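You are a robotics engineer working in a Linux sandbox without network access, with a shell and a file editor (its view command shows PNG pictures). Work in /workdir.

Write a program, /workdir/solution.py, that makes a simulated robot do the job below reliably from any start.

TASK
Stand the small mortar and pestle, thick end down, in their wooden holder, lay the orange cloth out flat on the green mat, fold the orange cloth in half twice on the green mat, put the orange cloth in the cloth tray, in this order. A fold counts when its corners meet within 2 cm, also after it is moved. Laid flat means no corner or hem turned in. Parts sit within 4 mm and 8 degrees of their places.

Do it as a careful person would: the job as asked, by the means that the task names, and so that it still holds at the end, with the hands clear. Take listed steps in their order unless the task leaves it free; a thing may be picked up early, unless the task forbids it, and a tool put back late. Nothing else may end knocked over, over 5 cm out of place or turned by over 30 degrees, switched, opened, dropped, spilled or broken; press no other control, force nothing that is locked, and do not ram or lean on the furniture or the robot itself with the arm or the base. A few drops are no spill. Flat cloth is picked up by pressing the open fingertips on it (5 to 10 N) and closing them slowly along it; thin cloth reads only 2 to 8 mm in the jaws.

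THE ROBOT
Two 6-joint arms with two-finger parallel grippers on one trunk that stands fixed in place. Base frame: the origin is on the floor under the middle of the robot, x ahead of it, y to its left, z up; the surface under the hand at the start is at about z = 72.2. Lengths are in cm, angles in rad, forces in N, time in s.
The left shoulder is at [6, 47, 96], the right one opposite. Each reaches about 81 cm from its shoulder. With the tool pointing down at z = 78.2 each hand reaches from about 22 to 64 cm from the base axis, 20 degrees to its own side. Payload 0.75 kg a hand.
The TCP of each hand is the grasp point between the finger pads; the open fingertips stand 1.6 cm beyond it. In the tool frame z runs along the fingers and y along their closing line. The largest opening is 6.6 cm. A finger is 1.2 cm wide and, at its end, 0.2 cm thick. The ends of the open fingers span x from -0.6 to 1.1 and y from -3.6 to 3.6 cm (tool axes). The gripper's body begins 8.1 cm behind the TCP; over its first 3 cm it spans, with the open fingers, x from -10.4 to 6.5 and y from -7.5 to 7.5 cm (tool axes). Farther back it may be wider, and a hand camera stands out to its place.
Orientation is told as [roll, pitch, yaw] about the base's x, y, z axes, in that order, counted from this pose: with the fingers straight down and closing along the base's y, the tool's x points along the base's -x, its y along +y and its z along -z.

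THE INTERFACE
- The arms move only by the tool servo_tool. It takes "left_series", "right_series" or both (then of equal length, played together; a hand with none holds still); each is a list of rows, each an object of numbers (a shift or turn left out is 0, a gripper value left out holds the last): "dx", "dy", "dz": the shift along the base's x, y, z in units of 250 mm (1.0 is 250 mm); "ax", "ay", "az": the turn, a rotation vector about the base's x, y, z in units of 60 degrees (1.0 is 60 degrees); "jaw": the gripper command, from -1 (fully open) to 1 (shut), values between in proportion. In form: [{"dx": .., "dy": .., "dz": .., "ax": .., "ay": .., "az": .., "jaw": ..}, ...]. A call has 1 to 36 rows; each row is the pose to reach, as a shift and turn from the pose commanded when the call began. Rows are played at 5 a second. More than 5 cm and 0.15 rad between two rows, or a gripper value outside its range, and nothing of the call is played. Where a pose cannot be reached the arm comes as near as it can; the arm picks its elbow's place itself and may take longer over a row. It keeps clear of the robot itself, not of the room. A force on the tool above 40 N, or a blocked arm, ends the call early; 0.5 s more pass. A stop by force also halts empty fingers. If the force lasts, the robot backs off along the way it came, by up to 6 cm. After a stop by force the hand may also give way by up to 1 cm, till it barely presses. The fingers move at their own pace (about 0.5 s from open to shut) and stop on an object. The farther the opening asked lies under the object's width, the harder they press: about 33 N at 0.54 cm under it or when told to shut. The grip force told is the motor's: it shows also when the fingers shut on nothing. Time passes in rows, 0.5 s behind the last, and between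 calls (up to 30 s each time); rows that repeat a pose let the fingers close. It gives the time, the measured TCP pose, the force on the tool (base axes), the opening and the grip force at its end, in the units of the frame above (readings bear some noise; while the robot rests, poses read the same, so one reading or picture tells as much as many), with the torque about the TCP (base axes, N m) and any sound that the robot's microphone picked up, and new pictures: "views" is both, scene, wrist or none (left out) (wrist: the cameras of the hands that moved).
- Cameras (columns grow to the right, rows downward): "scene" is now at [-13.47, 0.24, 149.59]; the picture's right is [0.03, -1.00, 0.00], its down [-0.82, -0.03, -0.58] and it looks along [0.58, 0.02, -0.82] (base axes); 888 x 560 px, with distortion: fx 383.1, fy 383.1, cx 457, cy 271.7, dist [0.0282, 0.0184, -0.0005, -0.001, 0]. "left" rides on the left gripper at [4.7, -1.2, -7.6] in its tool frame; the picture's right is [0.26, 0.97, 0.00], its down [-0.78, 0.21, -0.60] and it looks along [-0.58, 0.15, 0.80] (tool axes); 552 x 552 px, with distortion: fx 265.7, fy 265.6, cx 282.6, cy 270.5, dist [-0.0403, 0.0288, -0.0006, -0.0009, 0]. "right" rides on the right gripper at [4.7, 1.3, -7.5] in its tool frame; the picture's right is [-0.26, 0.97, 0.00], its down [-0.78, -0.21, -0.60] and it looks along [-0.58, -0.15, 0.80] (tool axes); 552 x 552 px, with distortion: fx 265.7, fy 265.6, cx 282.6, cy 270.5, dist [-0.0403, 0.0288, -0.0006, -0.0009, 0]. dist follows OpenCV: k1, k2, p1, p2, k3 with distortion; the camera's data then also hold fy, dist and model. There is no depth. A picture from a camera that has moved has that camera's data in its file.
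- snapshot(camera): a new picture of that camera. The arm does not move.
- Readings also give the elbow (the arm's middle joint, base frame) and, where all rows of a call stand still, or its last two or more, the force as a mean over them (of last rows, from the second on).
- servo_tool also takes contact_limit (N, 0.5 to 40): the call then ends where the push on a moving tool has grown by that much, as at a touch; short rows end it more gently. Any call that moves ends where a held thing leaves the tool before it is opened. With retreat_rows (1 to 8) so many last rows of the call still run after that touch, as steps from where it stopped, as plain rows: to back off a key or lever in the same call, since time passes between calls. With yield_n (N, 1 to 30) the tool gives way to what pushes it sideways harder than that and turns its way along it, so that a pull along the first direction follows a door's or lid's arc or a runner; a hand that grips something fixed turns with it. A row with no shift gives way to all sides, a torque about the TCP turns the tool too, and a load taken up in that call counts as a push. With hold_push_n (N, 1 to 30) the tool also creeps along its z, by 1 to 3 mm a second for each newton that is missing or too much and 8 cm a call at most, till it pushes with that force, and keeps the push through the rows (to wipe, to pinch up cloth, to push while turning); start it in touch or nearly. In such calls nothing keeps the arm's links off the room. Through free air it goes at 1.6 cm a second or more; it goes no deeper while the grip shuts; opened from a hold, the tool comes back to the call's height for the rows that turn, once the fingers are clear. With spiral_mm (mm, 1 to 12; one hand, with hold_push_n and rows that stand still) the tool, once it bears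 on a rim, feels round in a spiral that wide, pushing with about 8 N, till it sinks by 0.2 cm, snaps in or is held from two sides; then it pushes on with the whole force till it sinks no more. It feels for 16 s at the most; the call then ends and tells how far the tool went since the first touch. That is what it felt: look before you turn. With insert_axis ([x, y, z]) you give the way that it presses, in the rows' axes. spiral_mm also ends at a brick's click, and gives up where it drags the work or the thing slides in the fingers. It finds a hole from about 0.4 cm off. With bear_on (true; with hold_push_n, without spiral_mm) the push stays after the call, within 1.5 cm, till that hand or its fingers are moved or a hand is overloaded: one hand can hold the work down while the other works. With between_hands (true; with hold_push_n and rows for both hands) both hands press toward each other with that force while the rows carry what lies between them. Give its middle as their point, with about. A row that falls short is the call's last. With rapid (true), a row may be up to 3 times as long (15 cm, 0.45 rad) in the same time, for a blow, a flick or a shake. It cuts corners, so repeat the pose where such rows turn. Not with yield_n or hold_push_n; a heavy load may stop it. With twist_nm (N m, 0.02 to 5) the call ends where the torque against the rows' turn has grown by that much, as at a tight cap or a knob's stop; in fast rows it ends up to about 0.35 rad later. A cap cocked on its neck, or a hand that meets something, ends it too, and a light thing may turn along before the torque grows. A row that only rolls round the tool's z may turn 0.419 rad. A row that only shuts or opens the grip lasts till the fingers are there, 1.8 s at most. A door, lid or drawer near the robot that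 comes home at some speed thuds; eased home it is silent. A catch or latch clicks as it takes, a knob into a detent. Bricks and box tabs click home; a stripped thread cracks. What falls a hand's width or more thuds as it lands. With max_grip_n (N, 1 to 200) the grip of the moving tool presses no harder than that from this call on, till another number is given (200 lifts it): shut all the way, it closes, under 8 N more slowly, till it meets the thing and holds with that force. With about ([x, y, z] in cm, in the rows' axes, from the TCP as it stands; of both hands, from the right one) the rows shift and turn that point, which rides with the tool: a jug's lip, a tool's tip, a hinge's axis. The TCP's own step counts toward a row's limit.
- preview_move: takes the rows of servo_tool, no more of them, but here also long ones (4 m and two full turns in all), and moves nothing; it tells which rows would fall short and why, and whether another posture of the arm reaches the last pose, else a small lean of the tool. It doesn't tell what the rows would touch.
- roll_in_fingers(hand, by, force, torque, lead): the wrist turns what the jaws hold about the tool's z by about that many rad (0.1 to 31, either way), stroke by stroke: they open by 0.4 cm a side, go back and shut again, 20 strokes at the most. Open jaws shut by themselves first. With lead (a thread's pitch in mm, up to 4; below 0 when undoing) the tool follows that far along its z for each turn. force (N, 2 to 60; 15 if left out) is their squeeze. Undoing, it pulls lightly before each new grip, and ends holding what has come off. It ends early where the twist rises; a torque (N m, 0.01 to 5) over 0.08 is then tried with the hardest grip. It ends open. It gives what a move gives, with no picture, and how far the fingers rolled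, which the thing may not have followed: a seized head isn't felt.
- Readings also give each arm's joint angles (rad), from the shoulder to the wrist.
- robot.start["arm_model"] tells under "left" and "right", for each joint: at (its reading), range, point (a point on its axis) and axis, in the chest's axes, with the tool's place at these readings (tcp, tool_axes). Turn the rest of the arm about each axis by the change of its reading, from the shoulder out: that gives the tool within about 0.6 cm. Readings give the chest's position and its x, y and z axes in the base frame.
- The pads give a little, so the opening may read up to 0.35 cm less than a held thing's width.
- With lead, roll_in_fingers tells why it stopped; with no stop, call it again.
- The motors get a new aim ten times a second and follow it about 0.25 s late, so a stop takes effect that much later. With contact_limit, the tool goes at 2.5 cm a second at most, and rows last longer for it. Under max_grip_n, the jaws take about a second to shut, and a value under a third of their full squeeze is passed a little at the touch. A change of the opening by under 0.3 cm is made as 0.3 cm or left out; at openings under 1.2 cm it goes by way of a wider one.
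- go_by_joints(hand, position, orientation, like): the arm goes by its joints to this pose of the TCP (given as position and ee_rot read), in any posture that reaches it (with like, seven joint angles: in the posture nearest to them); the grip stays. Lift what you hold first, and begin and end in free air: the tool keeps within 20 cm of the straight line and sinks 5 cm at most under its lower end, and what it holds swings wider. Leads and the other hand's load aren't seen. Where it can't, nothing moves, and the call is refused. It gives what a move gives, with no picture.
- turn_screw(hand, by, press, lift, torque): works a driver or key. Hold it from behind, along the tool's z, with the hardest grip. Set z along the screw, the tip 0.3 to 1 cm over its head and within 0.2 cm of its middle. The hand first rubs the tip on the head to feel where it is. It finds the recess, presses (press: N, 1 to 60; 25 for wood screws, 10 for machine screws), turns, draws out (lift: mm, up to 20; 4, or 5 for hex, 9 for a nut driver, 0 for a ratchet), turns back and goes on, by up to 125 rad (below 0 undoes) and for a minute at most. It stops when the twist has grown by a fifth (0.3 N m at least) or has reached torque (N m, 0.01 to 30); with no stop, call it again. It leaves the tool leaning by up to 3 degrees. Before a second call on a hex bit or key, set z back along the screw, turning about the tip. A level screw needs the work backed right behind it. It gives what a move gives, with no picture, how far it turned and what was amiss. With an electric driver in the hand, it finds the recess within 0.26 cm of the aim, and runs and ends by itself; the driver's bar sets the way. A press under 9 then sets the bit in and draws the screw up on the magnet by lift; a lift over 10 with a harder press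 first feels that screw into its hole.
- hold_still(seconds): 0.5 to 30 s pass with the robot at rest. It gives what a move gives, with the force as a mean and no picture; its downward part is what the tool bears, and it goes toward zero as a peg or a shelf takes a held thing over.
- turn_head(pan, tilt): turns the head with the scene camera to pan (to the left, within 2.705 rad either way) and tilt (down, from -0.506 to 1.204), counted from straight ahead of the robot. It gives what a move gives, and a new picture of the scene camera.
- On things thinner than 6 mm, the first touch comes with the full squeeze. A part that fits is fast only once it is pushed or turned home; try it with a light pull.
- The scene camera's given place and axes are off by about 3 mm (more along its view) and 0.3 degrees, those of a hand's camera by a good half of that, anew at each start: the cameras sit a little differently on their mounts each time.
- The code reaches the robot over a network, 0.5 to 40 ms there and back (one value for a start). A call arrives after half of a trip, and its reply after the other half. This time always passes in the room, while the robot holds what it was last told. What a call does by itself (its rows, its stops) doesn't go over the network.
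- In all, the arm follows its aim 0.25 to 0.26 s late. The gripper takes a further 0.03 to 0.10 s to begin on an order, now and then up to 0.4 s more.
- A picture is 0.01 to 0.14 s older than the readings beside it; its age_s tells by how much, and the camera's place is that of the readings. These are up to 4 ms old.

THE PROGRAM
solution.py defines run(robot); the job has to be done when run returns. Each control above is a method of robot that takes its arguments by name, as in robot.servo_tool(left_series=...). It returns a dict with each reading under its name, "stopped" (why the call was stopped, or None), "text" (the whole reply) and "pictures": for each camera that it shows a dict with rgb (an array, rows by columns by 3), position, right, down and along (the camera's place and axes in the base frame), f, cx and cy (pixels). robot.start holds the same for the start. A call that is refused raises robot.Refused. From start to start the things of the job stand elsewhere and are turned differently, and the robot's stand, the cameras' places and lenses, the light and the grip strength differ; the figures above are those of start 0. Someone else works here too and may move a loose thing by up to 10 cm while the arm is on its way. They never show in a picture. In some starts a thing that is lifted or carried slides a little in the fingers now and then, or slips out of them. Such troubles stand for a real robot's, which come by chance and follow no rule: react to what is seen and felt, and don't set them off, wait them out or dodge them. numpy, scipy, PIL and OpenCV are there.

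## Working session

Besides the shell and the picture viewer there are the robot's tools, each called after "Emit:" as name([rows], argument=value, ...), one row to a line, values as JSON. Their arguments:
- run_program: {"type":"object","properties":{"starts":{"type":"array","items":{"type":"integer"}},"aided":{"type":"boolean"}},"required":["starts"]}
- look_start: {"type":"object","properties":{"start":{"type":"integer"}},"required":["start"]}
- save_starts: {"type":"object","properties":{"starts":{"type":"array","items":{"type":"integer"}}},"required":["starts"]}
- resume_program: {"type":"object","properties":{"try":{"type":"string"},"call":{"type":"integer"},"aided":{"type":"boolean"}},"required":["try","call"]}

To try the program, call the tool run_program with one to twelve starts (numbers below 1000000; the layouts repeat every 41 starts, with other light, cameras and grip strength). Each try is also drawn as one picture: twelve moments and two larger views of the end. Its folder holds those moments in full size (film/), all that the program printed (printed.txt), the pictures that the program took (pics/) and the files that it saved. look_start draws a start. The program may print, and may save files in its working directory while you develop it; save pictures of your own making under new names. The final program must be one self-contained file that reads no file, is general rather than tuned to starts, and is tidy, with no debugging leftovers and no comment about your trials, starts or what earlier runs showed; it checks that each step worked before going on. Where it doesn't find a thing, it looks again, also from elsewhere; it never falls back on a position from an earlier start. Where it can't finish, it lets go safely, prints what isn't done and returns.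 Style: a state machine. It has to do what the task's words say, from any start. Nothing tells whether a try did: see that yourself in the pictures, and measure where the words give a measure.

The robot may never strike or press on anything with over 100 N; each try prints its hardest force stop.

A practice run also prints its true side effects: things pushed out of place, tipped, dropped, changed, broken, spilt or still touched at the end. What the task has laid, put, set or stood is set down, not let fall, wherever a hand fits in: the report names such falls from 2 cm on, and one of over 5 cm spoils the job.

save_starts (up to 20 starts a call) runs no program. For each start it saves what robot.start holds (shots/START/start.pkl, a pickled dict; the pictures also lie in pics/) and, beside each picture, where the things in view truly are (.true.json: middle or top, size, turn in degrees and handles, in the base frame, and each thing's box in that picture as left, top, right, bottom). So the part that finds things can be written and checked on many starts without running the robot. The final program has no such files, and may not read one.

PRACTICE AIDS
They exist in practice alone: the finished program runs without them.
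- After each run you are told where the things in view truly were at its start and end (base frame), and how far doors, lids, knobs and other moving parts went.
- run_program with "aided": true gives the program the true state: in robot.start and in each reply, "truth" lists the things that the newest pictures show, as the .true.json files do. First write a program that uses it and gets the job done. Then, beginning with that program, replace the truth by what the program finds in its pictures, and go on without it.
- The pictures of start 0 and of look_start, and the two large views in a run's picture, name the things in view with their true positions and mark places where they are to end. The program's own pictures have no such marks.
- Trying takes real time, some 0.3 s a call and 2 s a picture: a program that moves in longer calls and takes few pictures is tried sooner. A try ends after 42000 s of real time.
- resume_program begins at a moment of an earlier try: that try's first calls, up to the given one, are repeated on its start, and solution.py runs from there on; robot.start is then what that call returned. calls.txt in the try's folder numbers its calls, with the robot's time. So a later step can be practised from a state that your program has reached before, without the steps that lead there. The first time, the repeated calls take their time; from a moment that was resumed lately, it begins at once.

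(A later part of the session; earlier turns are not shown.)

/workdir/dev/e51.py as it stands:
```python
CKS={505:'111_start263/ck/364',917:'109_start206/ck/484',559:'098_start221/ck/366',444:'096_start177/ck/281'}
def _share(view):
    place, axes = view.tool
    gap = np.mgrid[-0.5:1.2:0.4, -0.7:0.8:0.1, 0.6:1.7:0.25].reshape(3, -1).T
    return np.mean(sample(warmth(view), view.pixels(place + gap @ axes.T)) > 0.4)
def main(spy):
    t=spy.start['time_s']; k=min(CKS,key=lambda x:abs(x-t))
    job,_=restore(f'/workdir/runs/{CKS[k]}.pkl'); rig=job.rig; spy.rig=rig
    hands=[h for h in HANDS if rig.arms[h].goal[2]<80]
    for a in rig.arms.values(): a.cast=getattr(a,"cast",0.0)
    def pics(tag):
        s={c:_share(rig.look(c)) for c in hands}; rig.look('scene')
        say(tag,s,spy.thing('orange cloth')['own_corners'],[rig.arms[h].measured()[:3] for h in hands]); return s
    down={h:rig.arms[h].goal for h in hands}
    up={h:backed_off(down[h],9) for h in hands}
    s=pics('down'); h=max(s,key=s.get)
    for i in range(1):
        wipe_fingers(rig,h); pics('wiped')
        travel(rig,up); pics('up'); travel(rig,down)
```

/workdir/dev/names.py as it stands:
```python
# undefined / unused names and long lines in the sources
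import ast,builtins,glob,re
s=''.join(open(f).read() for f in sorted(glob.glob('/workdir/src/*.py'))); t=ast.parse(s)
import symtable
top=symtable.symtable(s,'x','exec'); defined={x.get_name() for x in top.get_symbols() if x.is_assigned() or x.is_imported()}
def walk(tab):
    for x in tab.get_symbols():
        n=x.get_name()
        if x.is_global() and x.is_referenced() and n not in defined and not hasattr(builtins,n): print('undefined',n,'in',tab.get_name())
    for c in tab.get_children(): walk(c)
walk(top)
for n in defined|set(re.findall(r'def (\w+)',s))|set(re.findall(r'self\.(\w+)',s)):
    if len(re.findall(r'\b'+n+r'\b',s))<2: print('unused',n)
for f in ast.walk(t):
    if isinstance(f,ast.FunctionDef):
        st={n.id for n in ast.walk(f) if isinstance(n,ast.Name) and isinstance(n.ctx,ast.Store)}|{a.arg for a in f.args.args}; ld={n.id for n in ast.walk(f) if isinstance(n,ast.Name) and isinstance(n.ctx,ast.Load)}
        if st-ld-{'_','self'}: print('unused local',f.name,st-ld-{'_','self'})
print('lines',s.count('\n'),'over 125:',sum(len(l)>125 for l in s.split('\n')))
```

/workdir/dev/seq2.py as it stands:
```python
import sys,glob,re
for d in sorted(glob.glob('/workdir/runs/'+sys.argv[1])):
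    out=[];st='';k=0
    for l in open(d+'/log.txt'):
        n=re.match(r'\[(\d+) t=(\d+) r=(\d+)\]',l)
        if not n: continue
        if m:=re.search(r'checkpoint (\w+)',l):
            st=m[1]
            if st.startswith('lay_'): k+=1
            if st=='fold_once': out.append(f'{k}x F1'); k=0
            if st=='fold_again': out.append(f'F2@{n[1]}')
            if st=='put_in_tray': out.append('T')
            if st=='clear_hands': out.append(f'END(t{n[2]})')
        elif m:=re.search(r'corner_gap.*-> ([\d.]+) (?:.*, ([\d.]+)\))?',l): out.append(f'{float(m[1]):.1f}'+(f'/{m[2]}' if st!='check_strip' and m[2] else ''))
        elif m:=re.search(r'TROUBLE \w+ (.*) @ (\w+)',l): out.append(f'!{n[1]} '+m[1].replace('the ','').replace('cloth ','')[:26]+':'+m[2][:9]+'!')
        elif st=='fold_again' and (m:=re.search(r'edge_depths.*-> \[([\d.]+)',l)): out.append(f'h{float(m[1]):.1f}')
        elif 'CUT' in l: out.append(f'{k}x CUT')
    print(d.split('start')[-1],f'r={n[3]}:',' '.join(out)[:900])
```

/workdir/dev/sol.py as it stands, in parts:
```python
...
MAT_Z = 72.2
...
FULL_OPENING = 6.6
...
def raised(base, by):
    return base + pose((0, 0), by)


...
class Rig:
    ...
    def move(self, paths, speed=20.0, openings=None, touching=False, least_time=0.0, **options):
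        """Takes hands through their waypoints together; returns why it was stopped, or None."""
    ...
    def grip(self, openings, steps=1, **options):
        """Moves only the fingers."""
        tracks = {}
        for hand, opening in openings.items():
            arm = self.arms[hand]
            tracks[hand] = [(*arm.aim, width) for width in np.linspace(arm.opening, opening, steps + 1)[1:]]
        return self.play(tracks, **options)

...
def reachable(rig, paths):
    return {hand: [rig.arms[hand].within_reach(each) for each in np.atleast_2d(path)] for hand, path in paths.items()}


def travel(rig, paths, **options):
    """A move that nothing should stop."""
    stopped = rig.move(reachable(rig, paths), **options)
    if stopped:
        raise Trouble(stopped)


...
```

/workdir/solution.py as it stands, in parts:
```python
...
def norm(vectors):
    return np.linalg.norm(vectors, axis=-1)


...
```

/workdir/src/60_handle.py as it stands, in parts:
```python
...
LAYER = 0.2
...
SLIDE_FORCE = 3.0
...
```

View /tmp/m.png

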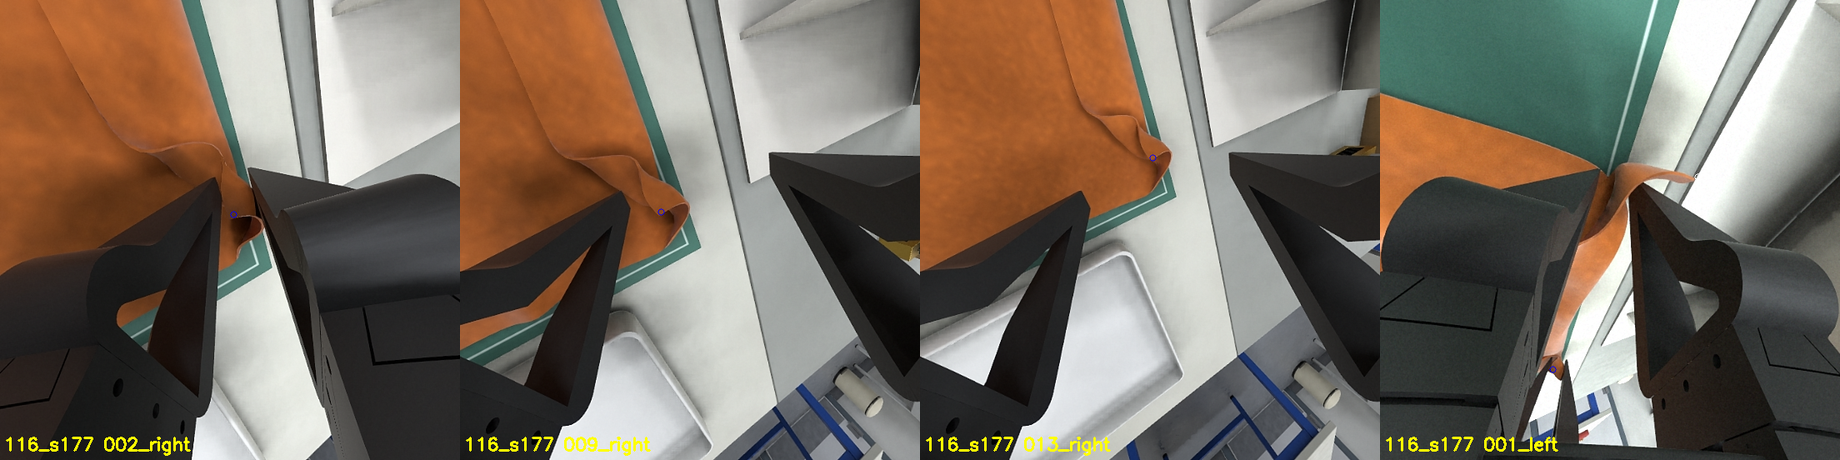

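```bash
cd /workdir && python3 dev/put.py 60 'def wipe_fingers' 'def drop_hems' <<'E'
def wipe_fingers(rig, hand, above):
    """Rubs the fingertips apart on the table, under a pose, to free them of the cloth."""
    down = raised(above, MAT_Z + LAYER - above[2])
    rig.move(reachable(rig, {hand: [above, down]}), speed=5, touching=True)
    rig.grip({hand: rig.arms[hand].opening}, steps=4, hold_push_n=SLIDE_FORCE)
    rig.grip({hand: FULL_OPENING}, steps=8, hold_push_n=SLIDE_FORCE)
    travel(rig, {hand: raised(down, 5)})


E
python3 dev/sub.py 60 '    for hand in hands:\n        if clings(rig.look(hand)):\n            wipe_fingers(rig, hand)' '    for hand, start in starts.items():\n        if clings(rig.look(hand)):\n            wipe_fingers(rig, hand, shifted(start, 1.5 * way))' '> 0.4) > 0.4' '> 0.4) > 0.6'
sed -i 's/wipe_fingers(rig,h)/wipe_fingers(rig,h,shifted(down[h],-2.5*AHEAD,-0.1*AHEAD))/; s/; travel(rig,down)$//' dev/e51.py; dev/b dev/e51.py; grep -n -A14 "^def drop_hems" src/60_handle.py
```

```text
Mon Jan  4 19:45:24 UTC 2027
351:def drop_hems(rig, hands, way):
352-    """Opens the fingers just above the table and strokes the upright hems over, so that they fall flat."""
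353-    starts = {hand: rig.arms[hand].goal for hand in hands}
354-    rig.move(reachable(rig, {hand: shifted(start, 0.5 * way) for hand, start in starts.items()}),
355-             openings=dict.fromkeys(hands, 1.6))
356-    stroke = pose((BITE + 1.4) * way, 0.25, 0.0, 0.1 * way)
357-    rig.move(reachable(rig, {hand: start + stroke for hand, start in starts.items()}), speed=6)
358-    for hand, start in starts.items():
359-        if clings(rig.look(hand)):
360-            wipe_fingers(rig, hand, shifted(start, 1.5 * way))
361-
362-
363-def slip_out(rig, way):
364-    """Lifts the upper of the tilted fingers and draws the lower from under the hems, which sink flat."""
365-    starts = {hand: arm.goal for hand, arm in rig.arms.items()}
```

Emit:
resume_program(try="096_start177", call=281, aided=true)

```text
start 177: the program ran to its end; ended at 453 s after 14 calls; force stops 0; side effects: none; picture: runs/117_start177/film.png
truly, at the start (base frame, cm): small cream mortar middle [28.1, 38.0, 73.7], turned -101.0 degrees; small cream pestle middle [28.9, 46.3, 75.5], turned 32.0 degrees; orange cloth middle [46.5, 43.6, 74.1], its own corners [[53.2, 41.7, 72.1], [46.2, 34.4, 72.1], [47.3, 39.5, 78.2], [44.9, 57.1, 72.1]], 23% lying open; green mat top [41.5, 8.0, 72.2], turned -90.0 degrees; cloth tray top [45.0, -24.5, 72.4], turned -90.0 degrees; wooden mortar holder middle [28.0, -23.5, 73.7], turned -90.0 degrees; cloth tray middle [45.0, -24.5, 73.2], turned -90.0 degrees
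truly, at the end (base frame, cm): small cream mortar middle [28.2, -19.1, 74.5], turned -101.0 degrees; small cream pestle middle [28.1, -28.2, 76.3], turned 31.0 degrees; orange cloth middle [49.0, 3.9, 72.7], its own corners [[33.7, -10.7, 72.5], [57.2, -8.5, 74.2], [63.3, 16.7, 75.7], [38.1, 15.1, 72.3]], 74% lying open; green mat top [41.5, 8.0, 72.2], turned -90.0 degrees; cloth tray top [45.0, -24.5, 72.4], turned -90.0 degrees; cloth tray middle [45.0, -24.5, 73.2], turned -90.0 degrees; leaflet middle [76.1, 11.0, 85.3], turned 90.0 degrees; wooden mortar holder middle [28.1, -23.4, 73.7], turned -90.0 degrees; brass foil cassette middle [86.5, -18.5, 74.9], turned 90.0 degrees; brass foil cassette middle [86.5, -26.0, 74.9], turned 90.0 degrees; red divergence slit slide middle [95.5, -14.5, 75.9], turned 90.0 degrees; white scatter slit slide middle [95.5, -17.7, 75.9], turned 90.0 degrees; yellow attenuator slide middle [95.5, -20.9, 75.9], turned 90.0 degrees; slide block middle [95.5, -22.5, 73.6], turned 90.0 degrees; purple pinhole slide middle [95.5, -24.1, 75.9], turned 90.0 degrees; slotted cover middle [91.0, 41.5, 73.7], turned 180.0 degrees
```

Emit:
resume_program(try="098_start221", call=366, aided=true)

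```text
start 221: the program ran to its end; ended at 567 s after 14 calls; force stops 0; side effects: none; picture: runs/118_start221/film.png
truly, at the start (base frame, cm): small cream mortar middle [24.8, 31.3, 73.7], turned -21.0 degrees; small cream pestle middle [26.2, 41.0, 75.5], turned 66.0 degrees; orange cloth middle [40.8, 33.9, 74.3], its own corners [[47.3, 31.9, 72.1], [40.1, 25.5, 72.1], [39.6, 29.5, 78.6], [41.8, 47.0, 72.2]], 22% lying open; green mat top [36.5, -2.0, 72.2], turned -90.0 degrees; cloth tray top [40.0, -34.5, 72.4], turned -90.0 degrees; leaflet middle [71.1, 1.0, 85.3], turned 90.0 degrees; cloth tray middle [40.0, -34.5, 73.2], turned -90.0 degrees; wooden mortar holder middle [23.0, -33.5, 73.7], turned -90.0 degrees
truly, at the end (base frame, cm): small cream mortar middle [23.3, -29.4, 74.5], turned -26.0 degrees; small cream pestle middle [23.2, -38.4, 76.3], turned 90.0 degrees; orange cloth middle [39.9, 3.7, 73.8], its own corners [[42.1, -2.9, 74.6], [40.1, -15.6, 73.1], [32.8, 5.4, 73.5], [42.4, 20.7, 73.7]], 31% lying open; green mat top [36.5, -2.0, 72.2], turned -90.0 degrees; cloth tray top [40.0, -34.5, 72.4], turned -90.0 degrees; cloth tray middle [40.0, -34.5, 73.2], turned -90.0 degrees; wooden mortar holder middle [23.2, -33.6, 73.7], turned -91.0 degrees; leaflet middle [71.1, 1.0, 85.3], turned 90.0 degrees; brass foil cassette middle [81.5, -28.5, 74.9], turned 90.0 degrees
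```

Emit:
resume_program(try="111_start263", call=364, aided=true)

```text
start 263: the program ran to its end; ended at 514 s after 14 calls; force stops 0; side effects: none; picture: runs/119_start263/film.png
truly, at the start (base frame, cm): small cream mortar middle [29.1, 37.8, 73.7], turned -100.0 degrees; small cream pestle middle [25.2, 54.1, 75.5], turned -85.0 degrees; orange cloth middle [40.6, 41.1, 74.1], its own corners [[46.8, 39.7, 73.5], [39.7, 32.9, 72.1], [35.5, 37.2, 75.1], [46.0, 52.9, 72.1]], 20% lying open; green mat top [41.5, 8.0, 72.2], turned -90.0 degrees; cloth tray top [45.0, -24.5, 72.4], turned -90.0 degrees; wooden mortar holder middle [28.0, -23.5, 73.7], turned -90.0 degrees; cloth tray middle [45.0, -24.5, 73.2], turned -90.0 degrees
truly, at the end (base frame, cm): small cream mortar middle [28.4, -19.3, 74.5], turned -98.0 degrees; small cream pestle middle [28.3, -28.4, 76.3], turned -85.0 degrees; orange cloth middle [37.8, 2.6, 72.8], its own corners [[45.4, 20.4, 72.6], [46.7, 5.1, 73.4], [46.1, -8.3, 72.3], [44.6, -10.2, 73.0]], 44% lying open; green mat top [41.5, 8.0, 72.2], turned -90.0 degrees; cloth tray top [45.0, -24.5, 72.4], turned -90.0 degrees; cloth tray middle [45.0, -24.5, 73.2], turned -90.0 degrees; wooden mortar holder middle [28.3, -23.6, 73.7], turned -91.0 degrees; leaflet middle [76.1, 11.0, 85.3], turned 90.0 degrees; brass foil cassette middle [86.5, -18.5, 74.9], turned 90.0 degrees
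```

```bash
cd /workdir; cut -c1-230 runs/11[789]_*/log.txt
```

```text
[3 t=444 r=2] down {'left': np.float64(0.5253333333333333), 'right': np.float64(0.7973333333333333)} [[34.1, -10.8, 72.5], [59.6, -8.0, 73.4], [63.4, 16.9, 74.7], [38.1, 15.1, 72.3]] [array([60.61, 15.34, 72.92]), array([60.23, -6
[10 t=452 r=24] wiped {'left': np.float64(0.544), 'right': np.float64(0.6053333333333333)} [[33.7, -10.7, 72.5], [57.1, -8.5, 74.2], [63.3, 17.0, 74.7], [38.1, 15.1, 72.3]] [array([60.64, 15.34, 72.92]), array([57.55, -7.44, 76.84
[14 t=453 r=30] up {'left': np.float64(0.536), 'right': np.float64(0.25066666666666665)} [[33.7, -10.7, 72.5], [57.2, -8.5, 74.2], [63.3, 16.7, 75.7], [38.1, 15.1, 72.3]] [array([56.85, 16.06, 80.53]), array([55.93, -8.08, 80.56])
[14 t=453 r=30] end
[3 t=559 r=2] down {'left': np.float64(0.9893333333333333), 'right': np.float64(0.0)} [[42.1, -2.9, 74.5], [40.1, -15.6, 73.1], [32.9, 5.6, 73.5], [44.0, 20.6, 74.1]] [array([45.73, 17.88, 73.3 ]), array([ 46.01, -13.71,  73.3 ])]
[10 t=565 r=23] wiped {'left': np.float64(1.0), 'right': np.float64(0.0)} [[42.1, -2.9, 74.6], [40.1, -15.6, 73.1], [32.8, 5.4, 73.5], [42.4, 20.7, 73.7]] [array([43.21, 17.78, 77.53]), array([ 46.03, -13.72,  73.31])]
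[14 t=567 r=27] up {'left': np.float64(0.25066666666666665), 'right': np.float64(0.0)} [[42.1, -2.9, 74.6], [40.1, -15.6, 73.1], [32.8, 5.4, 73.5], [42.4, 20.7, 73.7]] [array([43.36, 18.47, 82.01]), array([ 43.51, -14.18,  81.85])
[14 t=567 r=27] end
[3 t=505 r=3] down {'left': np.float64(0.0), 'right': np.float64(0.872)} [[44.6, 21.0, 72.5], [47.5, 5.7, 73.1], [48.6, -7.1, 72.3], [47.7, -9.5, 74.7]] [array([46.94, 20.67, 73.38]), array([47.39, -8.36, 73.51])]
[10 t=512 r=23] wiped {'left': np.float64(0.0), 'right': np.float64(0.064)} [[45.4, 20.4, 72.6], [46.7, 5.1, 73.4], [46.1, -8.3, 72.3], [44.6, -10.2, 73.0]] [array([46.94, 20.69, 73.39]), array([45.19, -8.36, 77.3 ])]
[14 t=514 r=27] up {'left': np.float64(0.0), 'right': np.float64(0.0)} [[45.4, 20.4, 72.6], [46.7, 5.1, 73.4], [46.1, -8.3, 72.3], [44.6, -10.2, 73.0]] [array([44.59, 20.98, 81.9 ]), array([45.27, -8.56, 82.51])]
[14 t=514 r=27] end
```

```bash
cd /workdir; python3 dev/seq2.py '110*' | sed 's/![^!]*piec\?!//g'; python3 dev/seq2.py '109*' | sed 's/![^!]*piec\?!//g'; cd dev; cat f21.py; python3 f21.py 111
```

```text
188 r=3227:  3x F1 0.8 0.8 F2@337 h2.3 !365 layers of slid apart:fold_agai! 5x F1 0.7 1.9 1x F1 1.2 1.0 F2@574 h0.3 0.9/1.5 0.4/1.5 T 1.1/1.3 END(t1056)
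189 r=3706: 4x F1 0.3 0.8 F2@314 h0.3 0.7/0.8 0.9/0.8 T 0.5/0.5 END(t622) !526 a hand fell short:smooth! 9x CUT
190 r=3608: 7x F1 0.8 1.1 F2@380 h0.3 1.0/0.9 1.2/0.9 T 0.7/0.7 END(t768) 6x CUT
191 r=3602:  3x F1 1.0 0.9 F2@488 h0.7 1.4/1.4 0.8/1.4 T 0.5/1.0 END(t812) 9x CUT
192 r=4041:  3x F1 0.8 1.4 F2@311 h0.4 1.9/2.0 2x F1 0.9 1.2 F2@452 h0.3 1.6/1.5 6x F1 1.2 0.6 F2@672 h0.0 1.4/1.2 1.2/1.2 T 2.5/1.8 0x CUT
193 r=3610: !243 is not where it was:spread! 6x F1 1.5 0.9 F2@344 h0.0 1.4/0.9 1.9/0.9 T 0.9/0.8 END(t715) !453 there is no room to take c:spread! !569 fingers do not get hold of:spread! 8x CUT
208 r=3927:  11x F1 0.7 0.6 F2@545 h1.2 1.8/2.0 2x F1 1.0 1.0 F2@684 h0.2 2.2/2.7 0x CUT
209 r=3420: 3x F1 0.8 1.0 F2@340 h0.5 0.9/0.8 0.8/0.8 T 1.5/1.1 END(t651)
210 r=2784: 5x F1 2.0 3x F1 0.7 1.1 F2@430 h0.4 1.2/1.1 1.1/1.1 T 1.6/1.4 END(t870)
211 r=3595:  7x F1 1.4 1.0 F2@433 h3.2 !465 layers of slid apart:fold_agai! 4x F1 1.2 0.9 F2@603 h0.2 0.9/0.8 0.3/0.8 T 0.9/1.0 END(t1211)
212 r=3096: 6x F1 2.7 1x F1 1.1 3.0 1x F1 0.7 0.9 F2@494 h0.0 1.0/1.3 0.6/1.3 T 1.4/1.5 END(t1006)
213 r=3801:  !355 is not where it was:spread! 8x F1 1.9 3x F1 1.6 1.4 F2@661 h0.4 !695 one layer of was left behi:fold_agai! 1x CUT
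144 r=2232: 4x F1 1.2 1.8 1x F1 1.1 0.8 F2@366 h0.3 1.3/1.4 1.5/1.4 T 1.0/1.4 END(t756)
145 r=4813: 17x F1 1.5 2.9 2x F1 1.5 2.9 1x F1 1.1 1.7 1x CUT
146 r=2497: 7x F1 1.6 0.9 F2@436 h0.0 1.4/0.9 1.5/0.9 T 0.9/1.0 END(t934)
147 r=2388:   7x F1 1.7 1.0 F2@413 h0.0 1.4/0.6 0.7/0.6 T 1.0/0.7 END(t814)
148 r=4881: 3x F1 1.5 1.6 5x F1 0.6 0.9 F2@483 h0.0 1.7/1.9 3x F1 1.6 1.7 4x F1 1.2 1.9 3x CUT
149 r=4732: 4x F1 0.7 1.9 1x F1 0.6 1.4 F2@376 h0.7 3.4/4.3 3x F1 1.9 8x F1 1.6 1.0 F2@759 h0.6 0.8/0.9 0.6/0.9 T 0.9/1.2 END(t1612)
150 r=4875:  26x CUT
151 r=2845:    6x F1 0.7 0.9 F2@524 h0.5 0.6/1.2 0.7/1.2 T 1.4/1.5 END(t1038)
152 r=2529: 8x F1 0.6 0.8 F2@366 h0.8 1.4/1.4 1.3/1.4 T 2.1/1.7 END(t807)
205 r=3394:  7x F1 1.0 1.6 1x F1 1.5 0.8 F2@417 h2.5 !455 layers of slid apart:fold_agai! 3x F1 0.7 1.0 F2@549 h0.9 1.0/1.1 1.2/1.1 T 1.2/1.2 END(t1117)
206 r=4865: 23x CUT
207 r=4707: 11x F1 0.9 0.6 F2@529 !579 is not where it was:fold_agai! 4x F1 1.8 0.7 F2@766 h0.5 1.4/1.6 0.7/1.6 T 1.5/1.6 END(t1611)
from f5 import *
f=lambda v:'(%s)'%' '.join('%4.1f'%x for x in v)
print('final(x y z) | held-hand | drag iron x | bottom moved | seen err vs then')
A=[]
for c in folds(sys.argv[1]):
    if c['var']=='f2': continue
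    for k in range(2):
        t,b=c['top'][k],c['bot'][k]; I=c['ironed']; s=c['seen'][0][k]
        r=np.r_[k,I[t]-I[b],c['held'][t]-c['hands'][k][:3],(c['free']-c['held'])[t,0],(I-c['free'])[t,0],(I-c['look1'])[b,:2],(s-c['look1'][b,:2]) if s else (9,9)]; A.append(r)
        if np.linalg.norm(r[1:3])>1.45: print(c['id'],'LR'[k],f(r[1:4]),f(r[4:7]),f(r[7:9]),f(r[9:11]),f(r[11:13]))
A=np.array(A)
for k in range(2): print('LR'[k],np.median(A[A[:,0]==k,1:],0),'\n ',A[A[:,0]==k,1:].std(0))
final(x y z) | held-hand | drag iron x | bottom moved | seen err vs thenTraceback (most recent call last):
  File "/workdir/dev/f21.py", line 12, in <module>
    for k in range(2): print('LR'[k],np.median(A[A[:,0]==k,1:],0),'\n ',A[A[:,0]==k,1:].std(0))
                                                 ~^^^^^
IndexError: too many indices for array: array is 1-dimensional, but 2 were indexed
```

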